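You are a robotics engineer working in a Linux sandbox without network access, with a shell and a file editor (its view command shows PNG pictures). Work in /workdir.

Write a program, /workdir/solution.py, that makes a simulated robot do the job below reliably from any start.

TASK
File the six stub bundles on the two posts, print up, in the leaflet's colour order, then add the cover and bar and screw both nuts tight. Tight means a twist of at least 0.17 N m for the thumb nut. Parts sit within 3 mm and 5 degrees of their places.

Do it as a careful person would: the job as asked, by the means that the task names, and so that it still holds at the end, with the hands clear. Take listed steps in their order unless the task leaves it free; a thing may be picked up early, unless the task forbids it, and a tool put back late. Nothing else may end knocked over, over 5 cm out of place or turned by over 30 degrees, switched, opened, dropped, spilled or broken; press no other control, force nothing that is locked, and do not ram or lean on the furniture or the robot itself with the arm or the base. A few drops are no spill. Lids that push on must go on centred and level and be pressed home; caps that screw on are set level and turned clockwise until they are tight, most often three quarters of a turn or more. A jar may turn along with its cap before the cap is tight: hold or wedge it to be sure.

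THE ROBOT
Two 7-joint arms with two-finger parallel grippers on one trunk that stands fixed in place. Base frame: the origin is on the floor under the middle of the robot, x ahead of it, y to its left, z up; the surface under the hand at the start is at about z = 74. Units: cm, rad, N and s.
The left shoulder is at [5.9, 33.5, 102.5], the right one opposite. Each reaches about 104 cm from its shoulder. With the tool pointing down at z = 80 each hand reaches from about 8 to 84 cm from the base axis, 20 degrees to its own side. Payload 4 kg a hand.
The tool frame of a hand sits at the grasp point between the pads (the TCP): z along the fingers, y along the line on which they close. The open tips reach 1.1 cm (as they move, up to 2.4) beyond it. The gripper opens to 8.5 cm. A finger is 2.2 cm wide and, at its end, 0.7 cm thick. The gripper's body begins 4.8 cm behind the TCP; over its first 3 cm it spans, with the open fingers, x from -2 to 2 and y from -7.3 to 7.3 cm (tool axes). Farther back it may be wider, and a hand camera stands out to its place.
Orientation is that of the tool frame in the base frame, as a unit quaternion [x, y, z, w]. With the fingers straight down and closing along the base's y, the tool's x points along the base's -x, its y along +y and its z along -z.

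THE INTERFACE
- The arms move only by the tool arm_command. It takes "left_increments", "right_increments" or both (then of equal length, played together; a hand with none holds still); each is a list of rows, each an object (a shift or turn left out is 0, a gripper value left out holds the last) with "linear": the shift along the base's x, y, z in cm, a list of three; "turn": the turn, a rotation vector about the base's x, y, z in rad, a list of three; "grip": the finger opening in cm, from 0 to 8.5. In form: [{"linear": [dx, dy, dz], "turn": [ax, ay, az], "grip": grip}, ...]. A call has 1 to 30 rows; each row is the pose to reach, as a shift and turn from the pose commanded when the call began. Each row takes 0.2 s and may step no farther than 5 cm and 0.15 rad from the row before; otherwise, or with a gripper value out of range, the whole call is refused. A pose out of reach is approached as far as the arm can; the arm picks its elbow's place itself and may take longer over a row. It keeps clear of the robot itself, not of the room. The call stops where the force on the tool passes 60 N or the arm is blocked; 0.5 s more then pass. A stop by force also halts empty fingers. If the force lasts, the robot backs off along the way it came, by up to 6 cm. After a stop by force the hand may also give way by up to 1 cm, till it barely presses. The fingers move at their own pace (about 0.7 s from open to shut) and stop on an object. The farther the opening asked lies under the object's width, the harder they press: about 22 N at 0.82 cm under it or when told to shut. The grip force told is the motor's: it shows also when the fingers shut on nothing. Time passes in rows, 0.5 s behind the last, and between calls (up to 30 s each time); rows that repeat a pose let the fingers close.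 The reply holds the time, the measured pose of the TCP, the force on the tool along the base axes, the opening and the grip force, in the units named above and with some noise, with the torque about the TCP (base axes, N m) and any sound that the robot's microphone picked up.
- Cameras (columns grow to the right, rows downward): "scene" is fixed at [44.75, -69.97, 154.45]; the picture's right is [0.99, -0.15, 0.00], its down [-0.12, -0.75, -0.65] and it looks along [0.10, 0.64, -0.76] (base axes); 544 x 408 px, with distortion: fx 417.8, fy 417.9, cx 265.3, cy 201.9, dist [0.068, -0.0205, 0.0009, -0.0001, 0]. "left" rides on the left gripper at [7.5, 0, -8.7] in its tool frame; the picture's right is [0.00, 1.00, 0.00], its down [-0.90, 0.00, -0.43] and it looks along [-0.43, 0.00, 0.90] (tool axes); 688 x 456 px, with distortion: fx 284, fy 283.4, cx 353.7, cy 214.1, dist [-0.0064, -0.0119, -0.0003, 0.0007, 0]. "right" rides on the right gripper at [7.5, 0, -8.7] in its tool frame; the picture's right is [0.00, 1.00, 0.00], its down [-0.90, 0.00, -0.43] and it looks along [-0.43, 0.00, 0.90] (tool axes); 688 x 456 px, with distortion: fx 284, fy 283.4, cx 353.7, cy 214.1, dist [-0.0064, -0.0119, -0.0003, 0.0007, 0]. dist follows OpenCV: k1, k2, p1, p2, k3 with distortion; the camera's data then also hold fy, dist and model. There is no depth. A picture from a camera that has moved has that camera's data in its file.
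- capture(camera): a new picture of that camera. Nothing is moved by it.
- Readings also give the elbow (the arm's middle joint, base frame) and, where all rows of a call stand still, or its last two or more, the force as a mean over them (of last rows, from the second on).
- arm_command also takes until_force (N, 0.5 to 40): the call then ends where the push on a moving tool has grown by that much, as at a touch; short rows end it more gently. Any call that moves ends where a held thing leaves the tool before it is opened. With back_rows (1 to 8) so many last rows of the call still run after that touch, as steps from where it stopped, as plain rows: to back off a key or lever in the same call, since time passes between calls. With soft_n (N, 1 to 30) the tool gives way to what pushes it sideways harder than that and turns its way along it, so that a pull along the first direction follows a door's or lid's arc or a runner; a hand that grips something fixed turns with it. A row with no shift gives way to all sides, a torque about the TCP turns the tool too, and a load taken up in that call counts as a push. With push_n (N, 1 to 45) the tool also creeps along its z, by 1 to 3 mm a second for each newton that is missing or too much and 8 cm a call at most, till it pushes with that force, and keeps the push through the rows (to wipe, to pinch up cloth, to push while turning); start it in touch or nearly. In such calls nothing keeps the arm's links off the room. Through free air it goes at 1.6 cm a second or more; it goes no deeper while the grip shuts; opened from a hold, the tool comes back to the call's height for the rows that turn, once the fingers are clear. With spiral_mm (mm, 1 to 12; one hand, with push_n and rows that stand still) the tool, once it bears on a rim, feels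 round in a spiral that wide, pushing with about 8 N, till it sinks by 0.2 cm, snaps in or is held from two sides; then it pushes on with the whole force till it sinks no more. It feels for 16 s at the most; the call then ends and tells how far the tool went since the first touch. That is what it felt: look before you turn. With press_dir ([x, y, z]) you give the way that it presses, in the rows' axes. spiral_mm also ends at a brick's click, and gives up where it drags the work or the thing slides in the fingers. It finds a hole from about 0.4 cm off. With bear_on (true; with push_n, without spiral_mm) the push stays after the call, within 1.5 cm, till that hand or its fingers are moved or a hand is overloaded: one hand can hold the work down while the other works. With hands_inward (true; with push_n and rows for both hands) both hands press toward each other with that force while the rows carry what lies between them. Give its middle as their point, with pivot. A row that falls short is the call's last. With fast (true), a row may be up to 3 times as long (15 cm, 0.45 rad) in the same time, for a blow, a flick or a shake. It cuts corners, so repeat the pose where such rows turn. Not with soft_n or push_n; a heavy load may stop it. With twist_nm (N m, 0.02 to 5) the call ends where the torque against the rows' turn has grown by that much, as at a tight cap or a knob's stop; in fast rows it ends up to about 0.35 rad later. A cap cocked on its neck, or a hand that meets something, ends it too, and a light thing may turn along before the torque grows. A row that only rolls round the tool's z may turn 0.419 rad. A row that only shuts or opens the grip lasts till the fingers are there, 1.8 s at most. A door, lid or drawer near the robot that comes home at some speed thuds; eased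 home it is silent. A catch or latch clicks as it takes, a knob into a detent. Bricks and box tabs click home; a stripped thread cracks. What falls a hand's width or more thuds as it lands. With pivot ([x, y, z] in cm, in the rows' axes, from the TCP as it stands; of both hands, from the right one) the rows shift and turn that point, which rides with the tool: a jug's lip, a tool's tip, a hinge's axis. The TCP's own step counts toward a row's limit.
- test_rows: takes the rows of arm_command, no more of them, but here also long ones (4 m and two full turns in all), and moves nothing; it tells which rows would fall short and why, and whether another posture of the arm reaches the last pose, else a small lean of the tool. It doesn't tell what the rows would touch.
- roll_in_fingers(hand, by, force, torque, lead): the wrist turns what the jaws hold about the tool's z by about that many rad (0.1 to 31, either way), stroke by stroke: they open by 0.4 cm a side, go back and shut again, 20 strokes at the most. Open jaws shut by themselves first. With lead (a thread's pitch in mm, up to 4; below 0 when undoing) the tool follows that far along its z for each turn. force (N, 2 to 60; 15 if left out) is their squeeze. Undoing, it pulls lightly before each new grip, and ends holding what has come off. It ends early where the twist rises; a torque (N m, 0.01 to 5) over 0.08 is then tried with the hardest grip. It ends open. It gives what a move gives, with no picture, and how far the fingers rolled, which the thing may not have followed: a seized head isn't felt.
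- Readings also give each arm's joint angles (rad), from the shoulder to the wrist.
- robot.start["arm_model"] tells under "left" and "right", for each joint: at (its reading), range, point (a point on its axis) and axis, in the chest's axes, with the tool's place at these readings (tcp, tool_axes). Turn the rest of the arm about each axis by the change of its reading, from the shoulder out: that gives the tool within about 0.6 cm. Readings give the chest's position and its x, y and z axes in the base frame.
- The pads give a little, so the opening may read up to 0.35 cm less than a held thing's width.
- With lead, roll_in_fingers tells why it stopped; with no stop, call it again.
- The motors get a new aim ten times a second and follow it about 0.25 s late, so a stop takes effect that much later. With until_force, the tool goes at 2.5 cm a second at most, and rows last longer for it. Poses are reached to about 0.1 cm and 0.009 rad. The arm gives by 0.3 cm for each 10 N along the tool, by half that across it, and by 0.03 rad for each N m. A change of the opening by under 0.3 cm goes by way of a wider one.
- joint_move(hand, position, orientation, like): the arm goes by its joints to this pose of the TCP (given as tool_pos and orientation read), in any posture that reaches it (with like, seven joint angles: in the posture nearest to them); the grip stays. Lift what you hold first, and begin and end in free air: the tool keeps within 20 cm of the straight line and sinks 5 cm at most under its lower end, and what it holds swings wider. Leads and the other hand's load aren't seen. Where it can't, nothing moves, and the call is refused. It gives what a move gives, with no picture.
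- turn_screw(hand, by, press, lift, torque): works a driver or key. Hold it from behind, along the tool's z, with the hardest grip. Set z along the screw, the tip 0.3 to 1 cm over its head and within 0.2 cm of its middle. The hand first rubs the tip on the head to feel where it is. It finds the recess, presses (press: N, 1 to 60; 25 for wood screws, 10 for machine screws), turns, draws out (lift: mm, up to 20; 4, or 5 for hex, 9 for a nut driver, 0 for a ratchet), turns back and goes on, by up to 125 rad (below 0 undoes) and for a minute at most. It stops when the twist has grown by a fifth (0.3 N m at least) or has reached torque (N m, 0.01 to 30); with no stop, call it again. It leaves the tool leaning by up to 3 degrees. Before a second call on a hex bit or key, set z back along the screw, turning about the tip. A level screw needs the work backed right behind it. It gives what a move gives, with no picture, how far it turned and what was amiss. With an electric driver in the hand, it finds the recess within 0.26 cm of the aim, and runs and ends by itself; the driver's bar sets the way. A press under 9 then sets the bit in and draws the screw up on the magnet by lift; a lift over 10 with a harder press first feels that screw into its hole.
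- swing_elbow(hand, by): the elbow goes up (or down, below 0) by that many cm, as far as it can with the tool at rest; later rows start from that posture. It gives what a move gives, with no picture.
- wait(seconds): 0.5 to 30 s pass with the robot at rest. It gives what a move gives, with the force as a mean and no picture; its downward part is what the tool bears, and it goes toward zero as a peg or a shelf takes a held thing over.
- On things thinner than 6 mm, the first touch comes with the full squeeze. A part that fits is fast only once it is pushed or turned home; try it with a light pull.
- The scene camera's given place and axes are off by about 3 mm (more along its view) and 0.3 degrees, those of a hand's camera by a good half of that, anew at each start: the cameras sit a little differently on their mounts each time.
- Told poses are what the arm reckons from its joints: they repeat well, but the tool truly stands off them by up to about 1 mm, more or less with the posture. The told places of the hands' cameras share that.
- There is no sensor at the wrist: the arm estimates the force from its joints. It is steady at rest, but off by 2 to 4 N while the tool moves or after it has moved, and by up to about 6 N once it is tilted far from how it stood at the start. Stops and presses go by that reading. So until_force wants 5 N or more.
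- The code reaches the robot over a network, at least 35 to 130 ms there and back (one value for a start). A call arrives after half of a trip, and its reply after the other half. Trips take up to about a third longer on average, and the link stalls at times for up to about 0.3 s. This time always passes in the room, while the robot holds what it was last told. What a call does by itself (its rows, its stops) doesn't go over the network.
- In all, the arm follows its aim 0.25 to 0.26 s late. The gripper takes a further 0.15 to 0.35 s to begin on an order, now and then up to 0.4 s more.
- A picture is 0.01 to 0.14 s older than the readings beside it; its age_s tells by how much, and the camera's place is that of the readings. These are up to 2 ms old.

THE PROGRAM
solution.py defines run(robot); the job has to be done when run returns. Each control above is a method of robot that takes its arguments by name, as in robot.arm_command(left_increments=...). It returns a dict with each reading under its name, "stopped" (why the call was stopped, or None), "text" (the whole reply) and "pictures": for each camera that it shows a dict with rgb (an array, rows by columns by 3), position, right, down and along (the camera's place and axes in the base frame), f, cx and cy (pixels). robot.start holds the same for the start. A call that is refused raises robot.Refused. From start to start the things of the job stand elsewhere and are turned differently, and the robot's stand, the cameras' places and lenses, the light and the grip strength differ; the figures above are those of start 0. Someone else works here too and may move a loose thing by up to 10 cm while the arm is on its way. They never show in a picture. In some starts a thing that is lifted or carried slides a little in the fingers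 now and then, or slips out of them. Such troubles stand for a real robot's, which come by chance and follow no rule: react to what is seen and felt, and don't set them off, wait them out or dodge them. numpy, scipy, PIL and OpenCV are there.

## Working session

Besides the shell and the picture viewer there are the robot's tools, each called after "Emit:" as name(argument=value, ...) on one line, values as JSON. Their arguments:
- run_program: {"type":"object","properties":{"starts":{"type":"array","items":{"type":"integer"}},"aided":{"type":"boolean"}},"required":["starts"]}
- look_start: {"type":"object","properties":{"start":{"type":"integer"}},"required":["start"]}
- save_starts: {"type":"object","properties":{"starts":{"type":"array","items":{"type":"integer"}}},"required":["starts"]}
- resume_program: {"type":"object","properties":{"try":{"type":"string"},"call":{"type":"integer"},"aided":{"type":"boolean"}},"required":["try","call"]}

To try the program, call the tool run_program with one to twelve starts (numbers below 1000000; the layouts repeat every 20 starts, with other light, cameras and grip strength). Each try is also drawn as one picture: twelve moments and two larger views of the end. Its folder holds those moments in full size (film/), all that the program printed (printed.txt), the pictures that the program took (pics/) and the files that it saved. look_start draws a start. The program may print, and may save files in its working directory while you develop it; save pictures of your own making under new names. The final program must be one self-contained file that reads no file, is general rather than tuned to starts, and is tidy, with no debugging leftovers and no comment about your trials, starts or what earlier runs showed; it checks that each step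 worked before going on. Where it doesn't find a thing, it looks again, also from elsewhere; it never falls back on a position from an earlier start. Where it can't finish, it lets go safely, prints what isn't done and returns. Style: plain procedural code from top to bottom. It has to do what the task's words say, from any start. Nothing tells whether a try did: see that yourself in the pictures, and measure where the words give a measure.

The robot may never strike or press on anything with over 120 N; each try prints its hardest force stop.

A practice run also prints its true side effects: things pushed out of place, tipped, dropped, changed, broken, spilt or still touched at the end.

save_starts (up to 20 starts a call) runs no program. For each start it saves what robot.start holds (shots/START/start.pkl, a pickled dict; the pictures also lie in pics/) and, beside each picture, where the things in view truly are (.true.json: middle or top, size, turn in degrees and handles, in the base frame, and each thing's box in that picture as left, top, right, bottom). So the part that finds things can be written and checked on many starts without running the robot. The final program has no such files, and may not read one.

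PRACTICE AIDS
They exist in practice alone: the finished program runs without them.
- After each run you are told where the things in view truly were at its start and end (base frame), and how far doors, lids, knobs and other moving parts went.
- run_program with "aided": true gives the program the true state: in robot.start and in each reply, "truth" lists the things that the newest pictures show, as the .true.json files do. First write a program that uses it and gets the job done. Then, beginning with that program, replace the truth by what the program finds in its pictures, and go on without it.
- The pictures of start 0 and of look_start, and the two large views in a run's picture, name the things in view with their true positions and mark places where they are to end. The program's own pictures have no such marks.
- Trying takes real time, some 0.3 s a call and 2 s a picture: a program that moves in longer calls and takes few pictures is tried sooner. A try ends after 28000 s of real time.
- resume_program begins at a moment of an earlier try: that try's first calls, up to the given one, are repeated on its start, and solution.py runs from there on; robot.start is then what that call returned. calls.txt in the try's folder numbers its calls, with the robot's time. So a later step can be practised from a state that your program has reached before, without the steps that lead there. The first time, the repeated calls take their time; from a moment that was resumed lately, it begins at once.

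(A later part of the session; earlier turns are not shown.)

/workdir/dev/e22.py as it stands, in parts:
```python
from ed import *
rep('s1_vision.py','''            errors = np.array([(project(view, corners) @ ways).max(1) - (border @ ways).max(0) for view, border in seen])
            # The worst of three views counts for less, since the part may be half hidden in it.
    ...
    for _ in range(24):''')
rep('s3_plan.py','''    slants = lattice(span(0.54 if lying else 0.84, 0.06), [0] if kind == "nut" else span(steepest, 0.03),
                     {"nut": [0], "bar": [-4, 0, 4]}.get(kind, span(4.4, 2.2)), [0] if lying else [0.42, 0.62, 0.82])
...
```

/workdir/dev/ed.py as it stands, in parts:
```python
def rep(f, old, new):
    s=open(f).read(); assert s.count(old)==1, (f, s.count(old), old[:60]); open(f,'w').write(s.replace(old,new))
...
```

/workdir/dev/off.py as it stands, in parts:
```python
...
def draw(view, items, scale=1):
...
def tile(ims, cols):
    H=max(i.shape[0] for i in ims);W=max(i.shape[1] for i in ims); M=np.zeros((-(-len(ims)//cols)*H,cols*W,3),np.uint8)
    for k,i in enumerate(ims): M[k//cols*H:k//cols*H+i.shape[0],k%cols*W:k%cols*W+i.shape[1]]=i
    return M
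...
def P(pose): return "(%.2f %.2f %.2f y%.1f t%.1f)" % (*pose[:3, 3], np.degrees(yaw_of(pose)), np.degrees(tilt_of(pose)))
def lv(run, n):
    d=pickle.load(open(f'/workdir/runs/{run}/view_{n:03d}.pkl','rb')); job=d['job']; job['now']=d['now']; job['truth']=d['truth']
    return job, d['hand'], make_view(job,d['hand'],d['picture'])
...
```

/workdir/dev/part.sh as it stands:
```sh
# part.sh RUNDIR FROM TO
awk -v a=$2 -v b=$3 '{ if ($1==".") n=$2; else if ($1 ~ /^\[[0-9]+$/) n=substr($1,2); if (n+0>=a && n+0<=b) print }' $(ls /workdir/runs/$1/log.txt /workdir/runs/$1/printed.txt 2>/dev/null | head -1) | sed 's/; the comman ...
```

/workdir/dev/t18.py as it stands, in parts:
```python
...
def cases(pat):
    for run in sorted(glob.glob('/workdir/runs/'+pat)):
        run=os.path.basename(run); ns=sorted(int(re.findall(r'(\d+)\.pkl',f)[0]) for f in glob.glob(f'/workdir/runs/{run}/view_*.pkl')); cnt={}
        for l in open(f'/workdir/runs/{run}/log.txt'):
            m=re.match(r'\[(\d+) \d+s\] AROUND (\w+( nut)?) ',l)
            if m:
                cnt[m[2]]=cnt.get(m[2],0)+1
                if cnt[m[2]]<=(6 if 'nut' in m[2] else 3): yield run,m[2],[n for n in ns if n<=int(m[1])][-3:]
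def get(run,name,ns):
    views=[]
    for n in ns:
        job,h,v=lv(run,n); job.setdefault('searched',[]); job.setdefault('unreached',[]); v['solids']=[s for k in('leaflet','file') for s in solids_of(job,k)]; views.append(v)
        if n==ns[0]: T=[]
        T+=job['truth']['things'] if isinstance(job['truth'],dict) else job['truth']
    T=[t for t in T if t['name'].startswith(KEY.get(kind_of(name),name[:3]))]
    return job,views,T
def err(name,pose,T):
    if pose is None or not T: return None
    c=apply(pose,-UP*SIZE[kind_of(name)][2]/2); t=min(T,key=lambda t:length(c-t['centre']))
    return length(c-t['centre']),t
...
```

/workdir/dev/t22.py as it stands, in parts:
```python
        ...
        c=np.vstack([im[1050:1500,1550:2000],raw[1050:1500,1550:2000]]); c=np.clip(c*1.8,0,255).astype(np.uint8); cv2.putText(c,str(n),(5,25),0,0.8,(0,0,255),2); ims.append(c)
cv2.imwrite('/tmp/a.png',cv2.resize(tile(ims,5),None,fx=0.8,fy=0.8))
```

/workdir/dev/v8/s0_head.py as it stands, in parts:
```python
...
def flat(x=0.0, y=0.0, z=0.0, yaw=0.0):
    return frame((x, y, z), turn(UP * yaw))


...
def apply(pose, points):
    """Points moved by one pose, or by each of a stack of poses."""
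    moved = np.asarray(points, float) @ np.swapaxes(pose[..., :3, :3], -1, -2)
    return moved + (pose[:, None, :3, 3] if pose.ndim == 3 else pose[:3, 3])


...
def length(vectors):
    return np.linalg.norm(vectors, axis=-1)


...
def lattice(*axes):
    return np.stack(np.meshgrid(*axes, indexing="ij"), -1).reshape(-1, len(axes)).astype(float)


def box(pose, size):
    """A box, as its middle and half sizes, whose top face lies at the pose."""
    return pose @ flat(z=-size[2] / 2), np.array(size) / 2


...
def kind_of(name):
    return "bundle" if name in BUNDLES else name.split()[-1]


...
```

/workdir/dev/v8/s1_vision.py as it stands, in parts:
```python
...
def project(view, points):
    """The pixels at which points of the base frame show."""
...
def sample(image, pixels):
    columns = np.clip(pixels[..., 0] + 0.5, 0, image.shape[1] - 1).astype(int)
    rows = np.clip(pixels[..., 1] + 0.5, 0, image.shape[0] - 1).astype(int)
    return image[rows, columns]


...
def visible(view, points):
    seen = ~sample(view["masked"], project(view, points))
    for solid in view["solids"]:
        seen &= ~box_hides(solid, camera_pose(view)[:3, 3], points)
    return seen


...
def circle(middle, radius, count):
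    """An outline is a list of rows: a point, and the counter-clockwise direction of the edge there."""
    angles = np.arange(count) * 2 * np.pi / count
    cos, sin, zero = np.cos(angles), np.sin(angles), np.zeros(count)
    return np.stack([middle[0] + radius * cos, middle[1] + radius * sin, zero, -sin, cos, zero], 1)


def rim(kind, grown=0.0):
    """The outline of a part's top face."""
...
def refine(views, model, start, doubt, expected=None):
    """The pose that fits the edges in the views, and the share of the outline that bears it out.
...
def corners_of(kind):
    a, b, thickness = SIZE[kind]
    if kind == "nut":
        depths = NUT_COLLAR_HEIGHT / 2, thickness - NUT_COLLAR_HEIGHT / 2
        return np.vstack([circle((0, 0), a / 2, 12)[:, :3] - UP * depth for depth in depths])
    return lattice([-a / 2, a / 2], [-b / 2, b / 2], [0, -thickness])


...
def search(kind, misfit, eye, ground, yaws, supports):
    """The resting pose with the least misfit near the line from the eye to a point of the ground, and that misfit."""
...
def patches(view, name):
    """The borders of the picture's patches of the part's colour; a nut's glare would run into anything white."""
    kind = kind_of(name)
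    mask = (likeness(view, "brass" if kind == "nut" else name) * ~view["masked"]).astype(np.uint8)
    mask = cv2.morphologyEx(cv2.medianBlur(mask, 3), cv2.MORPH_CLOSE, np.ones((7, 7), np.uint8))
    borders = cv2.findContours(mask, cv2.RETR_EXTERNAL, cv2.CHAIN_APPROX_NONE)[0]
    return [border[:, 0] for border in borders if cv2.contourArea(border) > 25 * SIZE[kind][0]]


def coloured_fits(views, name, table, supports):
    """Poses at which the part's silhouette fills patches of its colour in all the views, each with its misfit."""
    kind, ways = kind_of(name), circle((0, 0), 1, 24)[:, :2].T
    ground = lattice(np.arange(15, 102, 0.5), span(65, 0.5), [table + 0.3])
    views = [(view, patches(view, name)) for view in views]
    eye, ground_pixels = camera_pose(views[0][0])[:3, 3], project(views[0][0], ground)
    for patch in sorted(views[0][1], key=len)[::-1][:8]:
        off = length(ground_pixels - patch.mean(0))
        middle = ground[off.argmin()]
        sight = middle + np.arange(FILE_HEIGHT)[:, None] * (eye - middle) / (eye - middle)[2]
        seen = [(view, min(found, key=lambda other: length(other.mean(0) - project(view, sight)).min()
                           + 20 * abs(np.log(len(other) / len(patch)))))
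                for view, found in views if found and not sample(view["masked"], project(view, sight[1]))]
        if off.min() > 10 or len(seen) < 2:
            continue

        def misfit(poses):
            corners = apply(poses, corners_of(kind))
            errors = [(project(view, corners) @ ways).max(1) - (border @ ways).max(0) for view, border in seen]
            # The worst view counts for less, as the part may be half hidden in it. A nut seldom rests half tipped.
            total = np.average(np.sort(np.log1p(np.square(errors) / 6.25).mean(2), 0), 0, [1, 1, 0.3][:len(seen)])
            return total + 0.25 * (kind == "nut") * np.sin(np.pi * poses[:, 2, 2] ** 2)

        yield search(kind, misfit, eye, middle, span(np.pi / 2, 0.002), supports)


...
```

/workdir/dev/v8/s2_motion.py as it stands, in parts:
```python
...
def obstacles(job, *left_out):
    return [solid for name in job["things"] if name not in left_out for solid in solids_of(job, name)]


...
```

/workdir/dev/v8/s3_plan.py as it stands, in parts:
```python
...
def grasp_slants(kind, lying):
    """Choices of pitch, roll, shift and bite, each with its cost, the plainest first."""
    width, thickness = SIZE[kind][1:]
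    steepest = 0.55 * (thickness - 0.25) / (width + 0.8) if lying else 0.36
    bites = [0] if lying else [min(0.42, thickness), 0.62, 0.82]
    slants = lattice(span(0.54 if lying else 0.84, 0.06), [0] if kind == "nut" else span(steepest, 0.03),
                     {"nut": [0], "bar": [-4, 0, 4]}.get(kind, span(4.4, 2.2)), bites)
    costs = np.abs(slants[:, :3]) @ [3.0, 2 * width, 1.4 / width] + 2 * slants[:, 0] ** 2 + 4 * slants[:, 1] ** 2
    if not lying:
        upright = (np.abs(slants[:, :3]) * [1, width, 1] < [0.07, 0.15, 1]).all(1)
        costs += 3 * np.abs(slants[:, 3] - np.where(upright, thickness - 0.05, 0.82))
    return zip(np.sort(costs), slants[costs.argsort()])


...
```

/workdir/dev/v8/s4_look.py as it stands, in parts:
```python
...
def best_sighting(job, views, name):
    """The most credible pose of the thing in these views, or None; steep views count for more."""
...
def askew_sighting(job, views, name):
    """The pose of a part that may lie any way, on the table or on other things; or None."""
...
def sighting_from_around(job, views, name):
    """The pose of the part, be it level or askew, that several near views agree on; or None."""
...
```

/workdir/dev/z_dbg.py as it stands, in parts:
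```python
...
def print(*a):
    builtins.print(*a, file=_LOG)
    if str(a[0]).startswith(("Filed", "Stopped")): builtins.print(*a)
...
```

```bash
cd /workdir/dev; cat > t24.py <<'E'
import glob,re,sys,numpy as np,collections
C=collections.defaultdict(collections.Counter)
for f in sorted(glob.glob('/workdir/runs/0%s*_start*/log.txt'%(sys.argv[1] if sys.argv[1:] else '[12]'))):
    L=open(f).read().splitlines(); name=None
    for i,l in enumerate(L):
        m=re.search(r'add_part (.*)',l)
        if m: name=m[1]
        if 'close_on' in l and 'pick_up' in L[i-1]:
            z=float(re.search(r'\[[-\d.]+, [-\d.]+, ([\d.]+)\]',l)[1])
            kind=name if name in('cover','bar') else 'nut' if 'nut' in name else 'bundle'
            where='table' if 'touch' in L[i-2] else 'raised'
            res='?'; n=0
            for k in L[i+1:]:
                n+=k.startswith('    .')
                if 'on purpose' in k or 'DROPPED' in k: res='purpose';break
                if k.startswith(name+':'): res=k.split(': ')[1][:22]+(' lift' if n==1 else '');break
                if 'let_go' in k: res='ok';break
            C[kind,where][res]+=1
for k in sorted(C): print(k,dict(C[k]))
E
python t24.py; bash part.sh 027_start225 234 258; bash part.sh 027_start225 286 296
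cat > t25.py <<'E'
exec(open('off.py').read())
ns=sorted(int(f[-7:-4]) for f in glob.glob('/workdir/runs/027_start231/view_*.pkl'))
ns=[n for n in ns if 241<n<290]; print(ns)
ims=[]
for n in ns[:20]:
    job,h,v=lv('027_start231',n)
    im=np.ascontiguousarray(v['lens']['rgb'][:,:,::-1]).copy()
    cv2.drawContours(im,[p[:,None] for p in patches(v,'cover')],-1,(0,255,0),1); cv2.putText(im,str(n),(5,25),0,0.8,(0,0,255),2); ims.append(im[:340,60:640])
print([t for t in job['truth'] if t['name'].startswith('red')])
cv2.imwrite('/tmp/a.png',cv2.resize(tile(ims,4),None,fx=0.85,fy=0.85))
E
python t25.py
```

```text
('bar', 'raised') {'ok': 42, 'the fingers did not cl': 4, 'there is no free place': 1, 'it left the fingers': 1}
('bar', 'table') {'ok': 53, 'it jammed on the posts': 1, 'it left the fingers lift': 1}
('bundle', 'raised') {'ok': 57, 'it left the fingers': 4, 'it does not sit in the': 1}
('bundle', 'table') {'ok': 389, 'it left the fingers': 18, 'it jammed on the posts': 2, 'it slid in the fingers': 4, 'the fingers did not cl': 1, 'it left the fingers lift': 8}
('cover', 'raised') {'ok': 43, 'it left the fingers': 5, 'the fingers did not cl': 6, 'stopped in row 7 (righ': 1, 'it left the fingers lift': 3}
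('cover', 'table') {'ok': 53, 'stopped in row 7 (righ': 1, 'it left the fingers': 6, 'it left the fingers lift': 2, 'the fingers did not cl': 1, 'it jammed on the posts': 1}
('nut', 'raised') {'ok': 17, 'the fingers did not cl': 1, 'it left the fingers': 1}
('nut', 'table') {'ok': 107, 'it left the fingers lift': 2, 'it left the fingers': 2, 'it slid in the fingers': 2}
. 234 close_on>set_grip r [59.91, 12.08, 75.95] w5.80 g22 F[-1.5, 0.5, 0.7] Tz0.02 q7=0.76 381.4s  
[235 381s] fit_load cover held [-0.03 -0.04  1.58] [-0.06 -0.05 -0.17] (59.87 12.05 74.37 y-89.0 t0.1) TRUE red fi [59.9, 12.0] top74.3 y-89.0 t0
. 236 carry>pick_up r [59.87, 12.06, 79.46] w5.80 g22 F[-1.2, -1.3, -1.6] Tz-0.08 q7=0.77 382.7s  
. 237 look_beside_load>travel r [67.66, -18.7, 86.68] w5.80 g22 F[-1.0, -0.4, -2.2] Tz0.07 q7=2.20 385.9s  
[238 386s] fit_load cover held [-0.03 -0.04  1.58] [-0.05 -0.17 -0.19] (67.67 -18.75 85.10 y-24.2 t0.2) TRUE red fi [67.7, -18.7] top85.1 y-24.0 t0
[238 386s] fit_file (70.30 -7.76 75.47 y-24.2 t0.0) b0.82 moved 0.09 TRUE two-po [70.2, -7.8] top82.8 y-24.0 t0
. 239 carry>find_posts r [70.28, -7.67, 86.11] w5.80 g22 F[-0.6, -1.8, -2.1] Tz-0.06 q7=2.17 387.3s  
. 240 find_posts>centre_on r [70.33, -7.78, 85.14] w5.80 g22 F[-2.3, -2.6, -1.2] Tz-0.05 q7=2.17 388.2s  
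. 241 find_posts>centre_on r [70.29, -7.66, 84.99] w5.80 g23 F[-2.7, -2.5, -1.1] Tz-0.04 q7=2.17 389.2s  
. 242 find_posts>centre_on r [70.29, -7.78, 84.99] w5.80 g22 F[-2.2, -2.8, -0.7] Tz-0.03 q7=2.17 390.1s  
. 243 carry>find_posts r [70.26, -7.75, 84.03] w5.80 g22 F[-0.7, -3.2, -1.7] Tz0.04 q7=2.15 392.1s  
. 244 carry>slide_down r [70.3, -7.75, 83.34] w5.80 g23 F[-2.5, -1.1, -1.9] Tz0.03 q7=2.15 393.7s stopped in row 5: touch
. 245 carry>slide_down r [70.26, -7.74, 83.31] w5.80 g22 F[-2.3, -1.1, -1.9] Tz0.00 q7=2.15 395.1s stopped in row 3: touch
. 246 carry>slide_down r [70.32, -7.76, 83.48] w5.80 g22 F[-4.2, -2.7, -3.1] Tz-0.03 q7=2.17 396.0s  
. 247 carry>slide_down r [70.33, -7.73, 83.36] w5.80 g22 F[-3.1, -1.7, -1.5] Tz-0.06 q7=2.17 397.5s stopped in row 3: touch
. 248 carry>slide_down r [70.34, -7.77, 83.41] w5.80 g22 F[-3.2, -3.2, -2.9] Tz0.01 q7=2.17 398.2s  
. 249 carry>slide_down r [70.32, -7.74, 83.34] w5.80 g23 F[-4.8, -2.9, -1.3] Tz0.10 q7=2.16 399.8s stopped in row 3: touch
. 250 carry>slide_down r [70.31, -7.75, 83.39] w5.80 g22 F[-3.6, -3.1, -3.5] Tz0.00 q7=2.16 400.5s  
. 251 carry>slide_down r [70.3, -7.75, 83.35] w5.80 g22 F[-3.6, -2.4, -0.9] Tz-0.01 q7=2.16 402.0s stopped in row 3: touch
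. 252 carry>slide_down r [70.29, -7.75, 83.51] w5.80 g22 F[-2.0, -2.4, -2.4] Tz-0.05 q7=2.16 402.7s  
. 253 carry>slide_down r [70.33, -7.73, 83.2] w5.80 g22 F[-5.5, -4.6, 6.7] Tz0.05 q7=2.17 403.9s  
. 254 carry>slide_down r [70.3, -7.75, 83.18] w5.80 g22 F[-2.1, -4.3, 4.3] Tz0.03 q7=2.15 404.6s  
. 255 carry>slide_down r [70.29, -7.73, 83.1] w5.80 g23 F[-5.9, -4.9, 13.5] Tz0.09 q7=2.15 405.5s  
cover: it jammed on the posts
. 256 recover>rise r [70.22, -7.71, 85.32] w5.80 g23 F[-1.7, -1.0, -1.6] Tz0.01 q7=2.16 407.2s  
. 257 put_down>travel r [62.0, -18.0, 79.18] w5.80 g22 F[-0.8, -1.0, -1.2] Tz0.04 q7=1.98 410.6s  
. 258 recover>put_down r [62.03, -17.98, 75.98] w5.80 g22 F[-0.8, -1.1, -0.5] Tz-0.06 q7=1.95 413.4s stopped in row 10: touch
. 286 park>travel r [37.96, -48.99, 102.4] w7.12 g0 F[-1.7, 0.1, -1.6] Tz0.00 q7=-0.72 451.2s  
. 287 approach>travel l [81.51, 17.26, 83.11] w6.03 g0 F[0.8, -1.5, 0.8] Tz-0.11 q7=1.35 454.9s  
[288 455s] fit_part bar (82.90 16.97 75.68 y91.3 t0.0) b1.00 moved 0.27 TRUE clamp  [82.8, 17.0] top75.7 y-89.0 t0
[288 455s] grasp bar left [82.59 16.95 77.2 ] lean [ -3.22 -10.38   0.  ] yaw 91 0.2s
. 289 pick_up>travel l [82.27, 17.0, 78.73] w2.96 g0 F[-1.9, -0.4, 1.6] Tz-0.02 q7=1.35 456.4s  
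. 290 carry>pick_up l [82.62, 16.92, 77.19] w2.91 g0 F[-0.5, -0.7, 1.5] Tz-0.05 q7=1.35 458.1s  
. 291 close_on>set_grip l [82.63, 16.91, 77.2] w1.64 g37 F[0.1, -1.2, 1.4] Tz-0.05 q7=1.35 459.5s  
. 292 carry>pick_up l [82.57, 16.9, 80.7] w1.64 g0 F[1.5, -0.2, 1.7] Tz-0.07 q7=1.35 460.6s  
. 293 pick_up>rise l [82.59, 16.97, 83.55] w0.68 g0 F[1.4, -1.5, -1.0] Tz0.02 q7=1.35 461.8s stopped in row 3: the held thing left the tool
bar: it left the fingers
. 294 let_go>set_grip l [82.59, 16.88, 83.75] w2.89 g0 F[0.9, 0.2, 0.3] Tz-0.11 q7=1.35 462.9s  
. 295 recover>rise l [82.56, 16.83, 87.23] w2.89 g0 F[1.6, 0.3, -0.5] Tz-0.10 q7=1.35 464.0s  
. 296 look_at>travel l [70.04, -4.29, 88.37] w8.53 g0 F[1.1, -0.9, 0.5] Tz-0.13 q7=1.37 466.1s  
[244, 246, 248, 250, 252, 254, 256, 259, 261, 263, 265, 267, 269, 271, 274, 276, 278, 280, 282, 284, 286, 288]
[{'name': 'red file cover', 'centre': [66.1, -18.0, 76.6], 'size': [15.4, 5.8, 0.3], 'yaw': -32.0, 'tilt': 61, 'foot_top_z': [74.0, 79.2]}]
```

View /tmp/a.png

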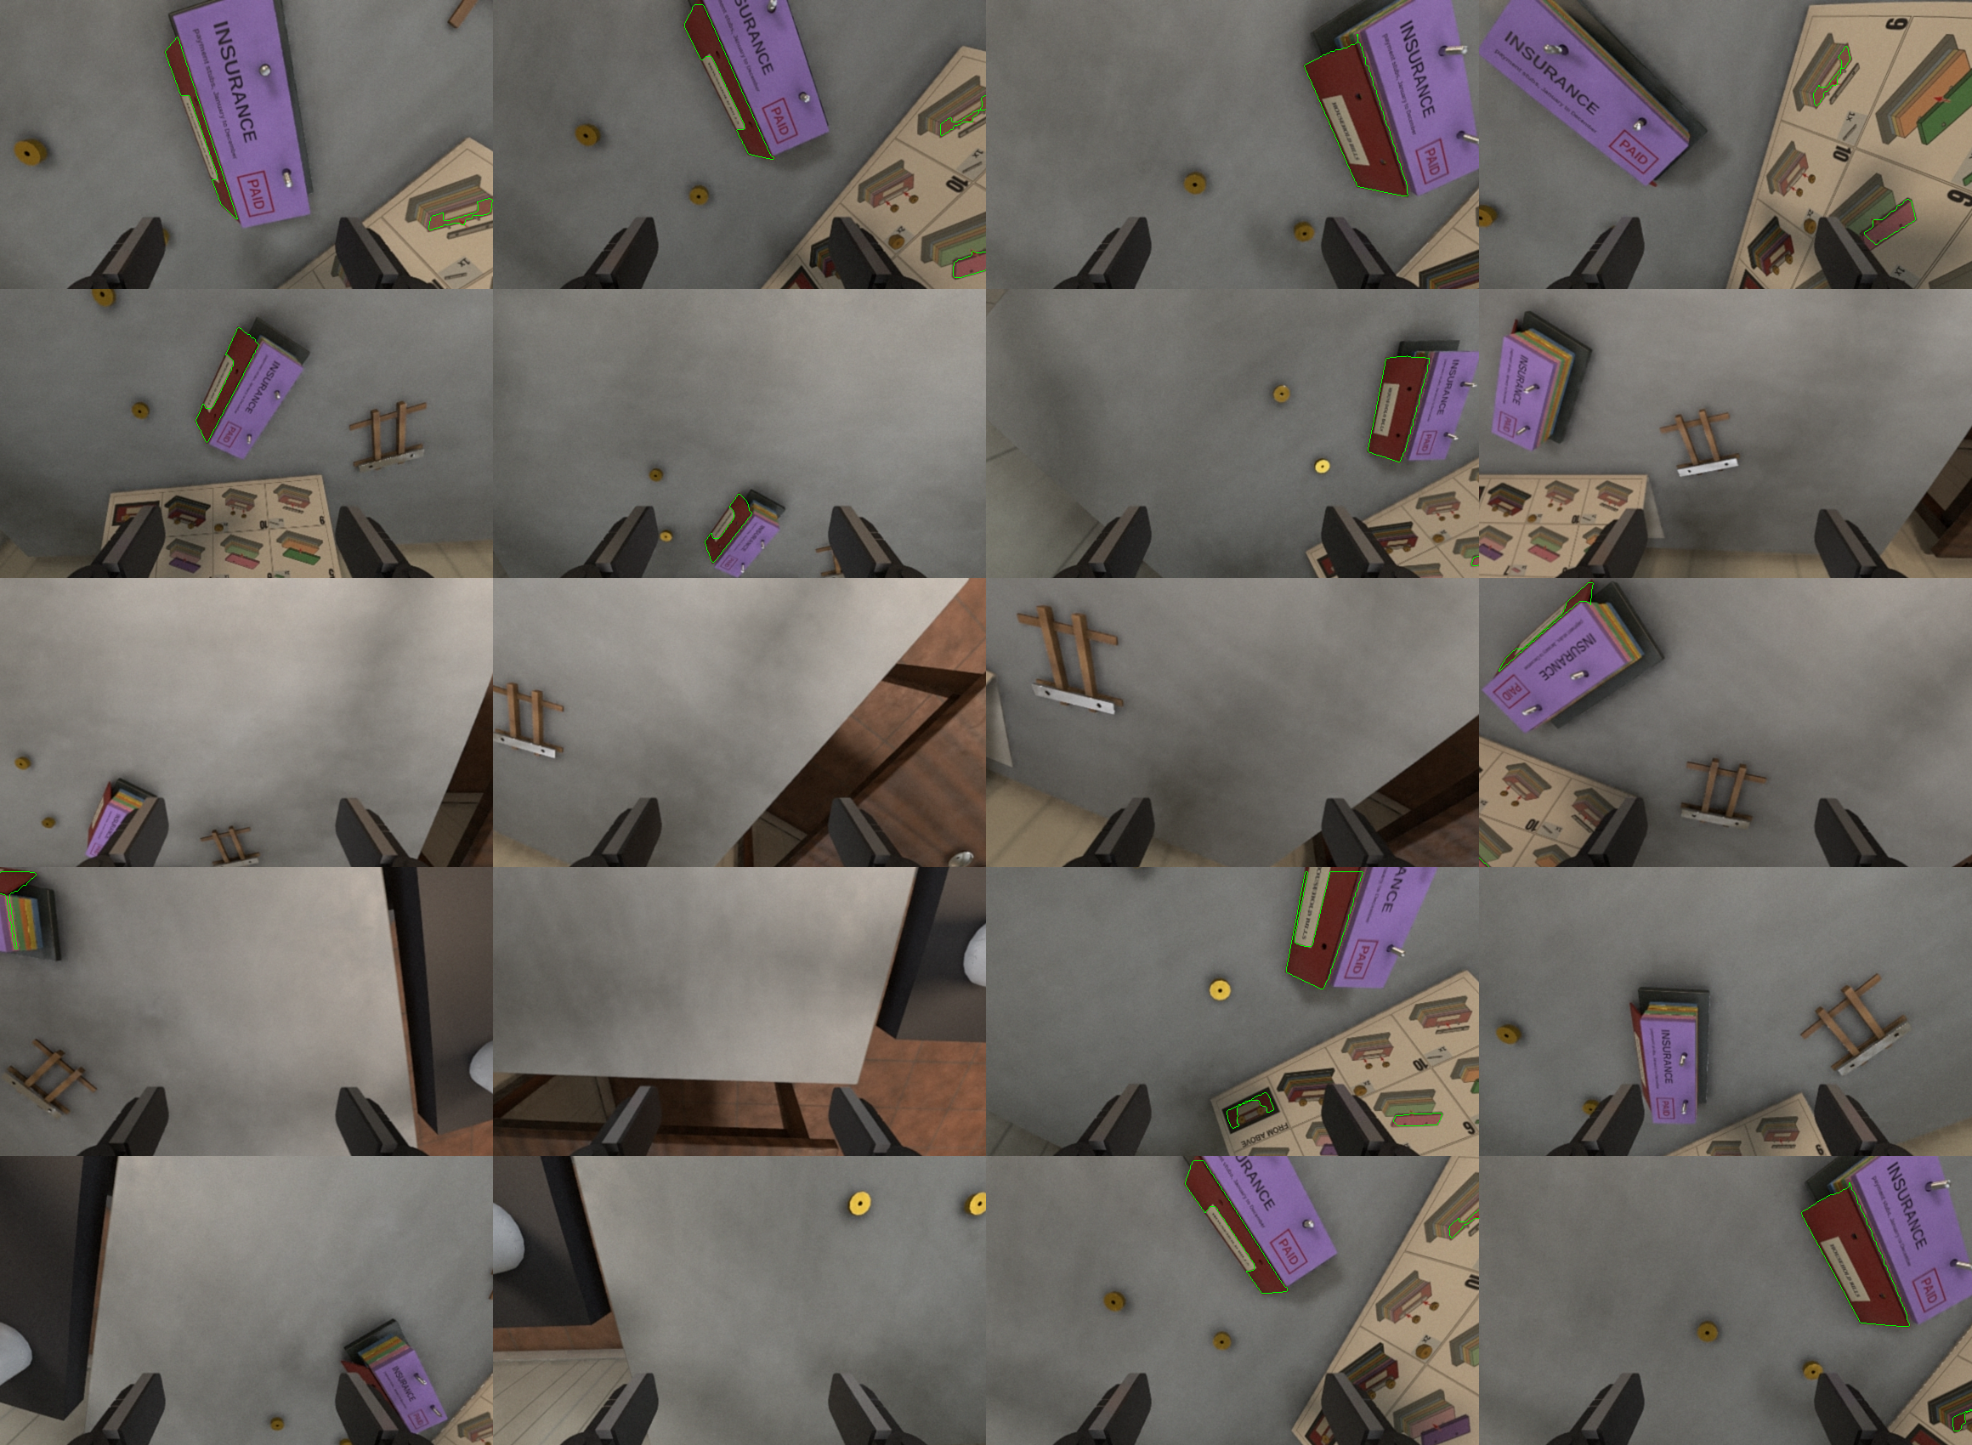

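```bash
cd /workdir/dev; cat r18.sh; cat t18.py; cat x7.py; echo ----; cat x8.py; nproc; (time bash r18.sh) > /tmp/r18_before.txt 2>&1; tail -30 /tmp/r18_before.txt
```

```text
export OMP_NUM_THREADS=1; python t18.py 0 2 "$1" > ../tmp/a0.txt & python t18.py 1 2 "$1" > ../tmp/a1.txt; wait; sort ../tmp/a0.txt ../tmp/a1.txt > ../tmp/new.txt; wc -l ../tmp/new.txt; grep -v " ok " ../tmp/new.txt; echo; grep " ok " ../tmp/new.txt | awk '$(NF-2)>0.55 && $(NF-2)<9'; grep -E " ok 0\.[4-9]" ../tmp/new.txt
from off import *
import re
KEY={'cover':'red','bar':'cla','nut':'thu'}
def cases(pat):
    for run in sorted(glob.glob('/workdir/runs/'+pat)):
        run=os.path.basename(run); ns=sorted(int(re.findall(r'(\d+)\.pkl',f)[0]) for f in glob.glob(f'/workdir/runs/{run}/view_*.pkl')); cnt={}
        for l in open(f'/workdir/runs/{run}/log.txt'):
            m=re.match(r'\[(\d+) \d+s\] AROUND (\w+( nut)?) ',l)
            if m:
                cnt[m[2]]=cnt.get(m[2],0)+1
                if cnt[m[2]]<=(6 if 'nut' in m[2] else 3): yield run,m[2],[n for n in ns if n<=int(m[1])][-3:]
def get(run,name,ns):
    views=[]
    for n in ns:
        job,h,v=lv(run,n); job.setdefault('searched',[]); job.setdefault('unreached',[]); v['solids']=[s for k in('leaflet','file') for s in solids_of(job,k)]; views.append(v)
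        if n==ns[0]: T=[]
        T+=job['truth']['things'] if isinstance(job['truth'],dict) else job['truth']
    T=[t for t in T if t['name'].startswith(KEY.get(kind_of(name),name[:3]))]
    return job,views,T
def err(name,pose,T):
    if pose is None or not T: return None
    c=apply(pose,-UP*SIZE[kind_of(name)][2]/2); t=min(T,key=lambda t:length(c-t['centre']))
    return length(c-t['centre']),t
if __name__=='__main__':
    k,K=int(sys.argv[1]),int(sys.argv[2]); only=sys.argv[3] if sys.argv[3:] else ''
    for i,(run,name,ns) in enumerate(c for c in cases('013_*') if only in c[1]):
        if i%K!=k: continue
        job,views,T=get(run,name,ns); ms=[]
        cf,bf=coloured_fits,bar_fits
        import off
        def spy(f):
            def g(*a):
                for p,m in f(*a): ms.append((m,p)); yield p,m
            return g
        off.coloured_fits,off.bar_fits=spy(cf),spy(bf)
        pose=off.sighting_from_around(job,views,name); e=err(name,pose,T)
        off.coloured_fits,off.bar_fits=cf,bf
        good=[m for m,p in ms if T and err(name,p,T)[0]<1.2]; bad=[m for m,p in ms if not(T and err(name,p,T)[0]<1.2)]
        print(run[-3:],name,ns[-1],'NONE' if pose is None else 'WRONG' if not e or e[0]>0.8 else 'ok', e and '%.2f'%e[0], T and (e[1] if e else T[0])['centre'], T and (e[1] if e else T[0])['tilt'], 'good %.2f bad %.2f'%(min(good,default=9),min(bad,default=9)),flush=True)

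def resumed(job):
    find_again(job, "cover")
    add_part(job, "cover")
    stand_back(job)
----

def add_part(job, name):
    raise Trouble("enough")
_travel = travel
def travel(job, hand, goal, grip=None):
    try:
        _travel(job, hand, goal, grip)
    finally:
        _log("TRAVEL", hand, goal[:3, 3], np.degrees(lean_and_yaw(goal)[0]), "yaw %.2f" % lean_and_yaw(goal)[1], "off %.2f %.3f" % apart(tool(job, hand), goal), "way %.1f" % length(wrist_way(job, hand, goal)), "posture %.2f %.2f" % wrist_posture(job, hand, goal), np.array(job["now"][hand + "_joint angles"]), job["now"][hand + "_elbow"])
2
145 first nut 636 NONE None [74.1, -9.9, 82.0] 168 good 9.00 bad 1.37
145 first nut 646 NONE None [74.1, -9.9, 82.0] 168 good 9.00 bad 9.00
145 first nut 657 NONE None [74.1, -9.9, 82.0] 168 good 9.00 bad 1.22
145 first nut 694 NONE None [74.1, -9.9, 82.0] 168 good 9.00 bad 9.00
145 first nut 730 NONE None [74.1, -9.9, 82.0] 168 good 9.00 bad 1.97
146 first nut 532 NONE None [44.8, 20.0, 81.8] 180 good 9.00 bad 2.53
146 first nut 605 NONE None [44.8, 20.0, 81.8] 180 good 9.00 bad 0.78
146 first nut 641 NONE None [44.8, 20.0, 81.8] 180 good 9.00 bad 1.33
146 first nut 692 NONE None [50.1, -9.1, 74.7] 0 good 0.04 bad 0.20
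146 yellow 167 NONE None [41.4, 16.9, 78.9] 56 good 1.06 bad 9.00
148 second nut 662 NONE None [64.5, -9.8, 82.7] 0 good 0.16 bad 4.18
149 second nut 605 NONE None [71.0, -8.9, 82.7] 0 good 0.48 bad 4.71
157 second nut 676 NONE None [68.3, -1.0, 75.0] 45 good 9.00 bad 2.02
157 second nut 712 WRONG 0.96 [68.3, -1.0, 75.0] 45 good 0.07 bad 1.25

120 cover 481 ok 0.09 [42.6, -6.4, 74.1] 180 good 1.44 bad 9.00
144 cover 349 ok 0.07 [64.0, -12.9, 82.4] 31 good 0.58 bad 3.78
148 pink 307 ok 0.15 [56.8, -11.7, 76.0] 35 good 0.58 bad 9.00
158 cover 373 ok 0.08 [60.2, -27.0, 80.9] 0 good 0.60 bad 9.00
158 cover 400 ok 0.03 [60.2, -27.0, 80.9] 0 good 0.76 bad 9.00
158 cover 408 ok 0.08 [60.2, -27.0, 80.9] 0 good 0.58 bad 9.00
146 first nut 568 ok 0.47 [44.8, 20.0, 81.8] 180 good 0.32 bad 2.98
148 first nut 595 ok 0.58 [71.3, -10.7, 74.7] 180 good 9.00 bad 9.00
148 second nut 683 ok 0.47 [81.8, -23.0, 74.7] 180 good 9.00 bad 9.00
148 second nut 699 ok 0.43 [75.8, -23.5, 74.7] 180 good 9.00 bad 9.00
157 second nut 740 ok 0.43 [68.4, -1.3, 75.0] 45 good 0.12 bad 1.05

real	2m13.755s
user	3m50.601s
sys	0m0.744s
```

```bash
cd /workdir/dev; cp ../tmp/new.txt ../tmp/before.txt; python - <<'E'
from ed import *
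rep('s1_vision.py','''            # The worst view counts for less, as the part may be half hidden in it. A nut seldom rests half tipped.
            total = np.average(np.sort(np.log1p(np.square(errors) / 6.25).mean(2), 0), 0, [1, 1, 0.3][:len(seen)])
''','''            # The worst of three views counts for less, as the part may be hidden in it. A nut seldom rests half tipped.
            by_view = np.sort(np.log1p(np.square(errors) / 6.25).mean(2), 0)
            by_view[2:] = np.minimum(by_view[2:], 2.5)
            total = np.average(by_view, 0, [1, 1, 0.3][:len(seen)])
''')
rep('s3_plan.py','''    bites = [0] if lying else [min(0.42, thickness), 0.62, 0.82]
''','''    bites = [0] if lying else np.unique([min(0.45, thickness), 0.45, 0.62, 0.82])
''')
rep('s3_plan.py','''np.where(upright, thickness - 0.05, 0.82))''','''np.where(upright, max(0.45, thickness - 0.05), 0.82))''')
rep('t18.py',"cases('013_*')","itertools.chain(cases('013_*'),cases('027_*'))")
E
bash r18.sh > /tmp/r18_after.txt; diff <(cut -d' ' -f1-5 ../tmp/before.txt | sed -E 's/ [0-9]+\.[0-9]+$//') <(cut -d' ' -f1-5 ../tmp/new.txt | sed -E 's/ [0-9]+\.[0-9]+$//') | grep -v '^> 22.* ok'; grep -E "^231|WRONG" ../tmp/new.txt; echo; grep NONE ../tmp/new.txt | grep -v nut
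```

```text
32c32
< 142 cover 538 NONE None
---
> 142 cover 538 ok
178a179,201
> 220 cover 260 NONE None
> 231 blue 76 ok
> 231 cover 250 NONE None
> 231 cover 286 ok
> 231 cover 322 NONE None
157 second nut 712 WRONG 0.96 [68.3, -1.0, 75.0] 45 good 0.07 bad 1.23
231 blue 76 ok 0.06 [49.5, -44.6, 74.4] 0 good 9.00 bad 9.00
231 cover 250 NONE None [66.1, -18.0, 76.6] 61 good 0.91 bad 3.28
231 cover 286 ok 0.51 [66.1, -18.0, 76.6] 61 good 0.73 bad 3.13
231 cover 322 NONE None [66.1, -18.0, 76.6] 61 good 0.16 bad 9.00

144 cover 359 NONE None [63.5, -15.2, 80.9] 0 good 1.38 bad 1.63
146 yellow 167 NONE None [41.4, 16.9, 78.9] 56 good 0.98 bad 9.00
220 cover 260 NONE None [78.9, 19.2, 75.3] 0 good 9.00 bad 2.39
231 cover 250 NONE None [66.1, -18.0, 76.6] 61 good 0.91 bad 3.28
231 cover 322 NONE None [66.1, -18.0, 76.6] 61 good 0.16 bad 9.00
```

```bash
cd /workdir/dev; grep -n "def box_hides" -A12 s0_head.py; cp ../tmp/new.txt ../tmp/before2.txt; python - <<'E'
from ed import *
rep('s1_vision.py','''    kind, ways = kind_of(name), circle((0, 0), 1, 24)[:, :2].T
    ground = lattice(''','''    kind = kind_of(name)
    ground = lattice(''')
rep('s1_vision.py','''            corners = apply(poses, corners_of(kind))
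            errors = [(project(view, corners) @ ways).max(1) - (border @ ways).max(0) for view, border in seen]
''','''            errors = [overhang(view, apply(poses, corners_of(kind)), border) for view, border in seen]
''')
rep('s1_vision.py','''def coloured_fits(''','''def overhang(view, corners, border):
    """By how many pixels each set of corners reaches past the border, all round; hidden corners count little."""
    ways = circle((0, 0), 1, 24)[:, :2].T
    past = project(view, corners) @ ways - (border @ ways).max(0)
    return np.where(visible(view, corners)[..., None], past, np.minimum(past, 2.5)).max(1)


def coloured_fits(''')
E
time bash r18.sh > /tmp/r18_after.txt; diff <(cut -d' ' -f1-5 ../tmp/before2.txt | sed -E 's/ [0-9]+\.[0-9]+$//') <(cut -d' ' -f1-5 ../tmp/new.txt | sed -E 's/ [0-9]+\.[0-9]+$//'); grep -E "^231|WRONG" ../tmp/new.txt; echo; grep NONE ../tmp/new.txt | grep -v nut; echo; awk '$NF<1.0' ../tmp/new.txt; echo; grep -E " ok 0\.[3-9]" ../tmp/new.txt
```

```text
147:def box_hides(solid, eye, points):
148-    """Whether the box lies between the eye and each of the points."""
149-    eye, points = apply(inverse(solid[0]), eye), apply(inverse(solid[0]), points)
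150-    way = points - eye + 1e-9
151-    first, second = (-solid[1] - eye) / way, (solid[1] - eye) / way
152-    enters, leaves = np.minimum(first, second).max(-1), np.maximum(first, second).min(-1)
153-    return (enters < leaves) & (enters < 1) & (leaves > 0)
154-
155-
156-def kind_of(name):
157-    return "bundle" if name in BUNDLES else name.split()[-1]
158-
159-
54c54
< 144 cover 359 NONE None
---
> 144 cover 359 ok
93c93
< 146 yellow 167 NONE None
---
> 146 yellow 167 ok
182c182
< 220 cover 260 NONE None
---
> 220 cover 260 ok
199c199
< 231 cover 250 NONE None
---
> 231 cover 250 ok
157 second nut 712 WRONG 0.96 [68.3, -1.0, 75.0] 45 good 0.07 bad 1.23
231 blue 76 ok 0.06 [49.5, -44.6, 74.4] 0 good 9.00 bad 9.00
231 cover 250 ok 0.56 [66.1, -18.0, 76.6] 61 good 0.59 bad 0.63
231 cover 286 ok 0.63 [66.1, -18.0, 76.6] 61 good 0.49 bad 0.70
231 cover 322 NONE None [66.1, -18.0, 76.6] 61 good 0.16 bad 9.00

231 cover 322 NONE None [66.1, -18.0, 76.6] 61 good 0.16 bad 9.00

141 pink 403 ok 0.13 [73.8, -5.2, 76.7] 64 good 0.08 bad 0.74
142 bar 656 ok 0.08 [60.3, -7.8, 74.2] 180 good 0.13 bad 0.81
142 cover 575 ok 0.04 [56.0, -25.1, 76.8] 71 good 0.09 bad 0.59
142 first nut 725 ok 0.07 [72.4, -30.6, 75.2] 90 good 0.05 bad 0.71
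144 bar 456 ok 0.08 [56.1, 3.9, 74.2] 0 good 0.20 bad 0.38
144 bar 464 ok 0.09 [56.1, 3.9, 74.2] 0 good 0.14 bad 0.46
144 yellow 112 ok 0.06 [64.0, -11.8, 83.2] 0 good 0.37 bad 0.74
145 bar 517 ok 0.13 [62.2, 10.0, 74.2] 0 good 0.10 bad 0.64
146 first nut 605 NONE None [44.8, 20.0, 81.8] 180 good 9.00 bad 0.78
146 first nut 692 NONE None [50.1, -9.1, 74.7] 0 good 0.04 bad 0.20
149 bar 473 ok 0.23 [62.7, -17.9, 74.2] 0 good 0.09 bad 0.81
152 bar 444 ok 0.10 [64.7, -7.0, 81.3] 0 good 0.04 bad 0.81
157 bar 520 ok 0.22 [60.6, 6.2, 81.3] 0 good 0.12 bad 0.56
220 bar 317 ok 0.03 [84.2, 16.1, 75.4] 0 good 0.04 bad 0.64
225 cover 268 ok 0.07 [62.1, -18.0, 74.1] 0 good 0.20 bad 0.70
231 cover 250 ok 0.56 [66.1, -18.0, 76.6] 61 good 0.59 bad 0.63
231 cover 286 ok 0.63 [66.1, -18.0, 76.6] 61 good 0.49 bad 0.70

145 bar 558 ok 0.34 [67.8, 2.2, 74.2] 180 good 9.00 bad 9.00
146 first nut 496 ok 0.39 [44.8, 20.0, 81.8] 180 good 0.10 bad 9.00
146 first nut 568 ok 0.47 [44.8, 20.0, 81.8] 180 good 0.28 bad 9.00
148 first nut 595 ok 0.58 [71.3, -10.7, 74.7] 180 good 9.00 bad 9.00
148 second nut 683 ok 0.47 [81.8, -23.0, 74.7] 180 good 9.00 bad 9.00
148 second nut 699 ok 0.43 [75.8, -23.5, 74.7] 180 good 9.00 bad 9.00
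157 second nut 740 ok 0.43 [68.4, -1.3, 75.0] 45 good 0.12 bad 1.05
231 cover 250 ok 0.56 [66.1, -18.0, 76.6] 61 good 0.59 bad 0.63
231 cover 286 ok 0.63 [66.1, -18.0, 76.6] 61 good 0.49 bad 0.70
real	3m12.192s
user	5m47.642s
sys	0m0.655s
```

```bash
cd /workdir/dev; cp ../tmp/new.txt ../tmp/before3.txt; python - <<'E'
from ed import *
rep('s1_vision.py','''        seen = [(view, min(found, key=lambda other: length(other.mean(0) - project(view, sight)).min()
                           + 20 * abs(np.log(len(other) / len(patch)))))
                for view, found in views if found and not sample(view["masked"], project(view, sight[1]))]
''','''        seen = []
        for view, found in views:
            unlike = [length(other.mean(0) - project(view, sight)).min() + 20 * abs(np.log(len(other) / len(patch)))
                      for other in found]
            if min(unlike, default=np.inf) < 100 and not sample(view["masked"], project(view, sight[1])):
                seen.append((view, found[np.argmin(unlike)]))
''')
E
time bash r18.sh > /tmp/r18_after.txt; diff <(cut -d' ' -f1-5 ../tmp/before3.txt | sed -E 's/ [0-9]+\.[0-9]+$//') <(cut -d' ' -f1-5 ../tmp/new.txt | sed -E 's/ [0-9]+\.[0-9]+$//'); grep -E "^231|WRONG" ../tmp/new.txt; echo; grep NONE ../tmp/new.txt | grep -v nut; echo; awk '$NF<1.0' ../tmp/new.txt | grep -v bar; echo; grep -E " ok 0\.[3-9]" ../tmp/new.txt
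```

```text
157 second nut 712 WRONG 0.96 [68.3, -1.0, 75.0] 45 good 0.07 bad 1.23
231 blue 76 ok 0.06 [49.5, -44.6, 74.4] 0 good 9.00 bad 9.00
231 cover 250 ok 0.56 [66.1, -18.0, 76.6] 61 good 0.30 bad 0.63
231 cover 286 ok 0.64 [66.1, -18.0, 76.6] 61 good 0.19 bad 0.70
231 cover 322 NONE None [66.1, -18.0, 76.6] 61 good 0.16 bad 9.00

231 cover 322 NONE None [66.1, -18.0, 76.6] 61 good 0.16 bad 9.00

141 pink 403 ok 0.13 [73.8, -5.2, 76.7] 64 good 0.08 bad 0.74
142 cover 575 ok 0.04 [56.0, -25.1, 76.8] 71 good 0.09 bad 0.59
142 first nut 725 ok 0.07 [72.4, -30.6, 75.2] 90 good 0.05 bad 0.71
144 yellow 112 ok 0.06 [64.0, -11.8, 83.2] 0 good 0.37 bad 0.74
146 first nut 605 NONE None [44.8, 20.0, 81.8] 180 good 9.00 bad 0.78
146 first nut 692 NONE None [50.1, -9.1, 74.7] 0 good 0.04 bad 0.20
225 cover 268 ok 0.07 [62.1, -18.0, 74.1] 0 good 0.20 bad 0.70
231 cover 250 ok 0.56 [66.1, -18.0, 76.6] 61 good 0.30 bad 0.63
231 cover 286 ok 0.64 [66.1, -18.0, 76.6] 61 good 0.19 bad 0.70

145 bar 558 ok 0.34 [67.8, 2.2, 74.2] 180 good 9.00 bad 9.00
146 first nut 496 ok 0.39 [44.8, 20.0, 81.8] 180 good 0.10 bad 9.00
146 first nut 568 ok 0.47 [44.8, 20.0, 81.8] 180 good 0.28 bad 9.00
148 first nut 595 ok 0.58 [71.3, -10.7, 74.7] 180 good 9.00 bad 9.00
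148 second nut 683 ok 0.47 [81.8, -23.0, 74.7] 180 good 9.00 bad 9.00
148 second nut 699 ok 0.43 [75.8, -23.5, 74.7] 180 good 9.00 bad 9.00
157 second nut 740 ok 0.43 [68.4, -1.3, 75.0] 45 good 0.12 bad 1.05
231 cover 250 ok 0.56 [66.1, -18.0, 76.6] 61 good 0.30 bad 0.63
231 cover 286 ok 0.64 [66.1, -18.0, 76.6] 61 good 0.19 bad 0.70
real	3m7.046s
user	5m36.763s
sys	0m0.748s
```

```bash
cd /workdir/dev; cat > t26.py <<'E'
from t18 import *
job,views,T=get('027_start231','cover',[246,248,250])
g=askew_sighting(job,views,'cover'); print(P(g),err('cover',g,T)[0])
p=sighting_from_around(job,views,'cover'); print(P(p),err('cover',p,T)[0], refine(views, rim('cover'), g, [1.0, 1.0, 1.0, 0.15, 0.15, 0.2])[1])
print(best_sighting(job,views,'cover'))
supports=[box(flat(z=job["table"]), (400, 400, 10))] + obstacles(job, 'cover')
for k in range(3):
    for q,m in coloured_fits(views[k:]+views[:k],'cover',job['table'],supports): print(k,P(q),round(m,2))
ims=[draw(v,[(rim('cover'),q,'')],2)[:600,300:] for q in (g,p) for v in views[:2]]
cv2.imwrite('/tmp/a.png',cv2.resize(tile(ims,2),None,fx=0.7,fy=0.7,interpolation=cv2.INTER_AREA))
E
python t26.py
```

```text
(65.84 -17.72 76.77 y-33.1 t62.3) 0.4425233772084643
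(66.12 -17.77 77.10 y-32.1 t61.0) 0.5589322244759561 0.7789473684210526
None
0 (65.84 -17.72 76.77 y-33.1 t62.5) 0.3
0 (83.69 -5.05 82.41 y-50.6 t56.7) 0.71
1 (65.84 -17.72 76.77 y-33.1 t62.3) 0.3
2 (82.10 -7.62 85.70 y-22.0 t87.1) 0.63
```

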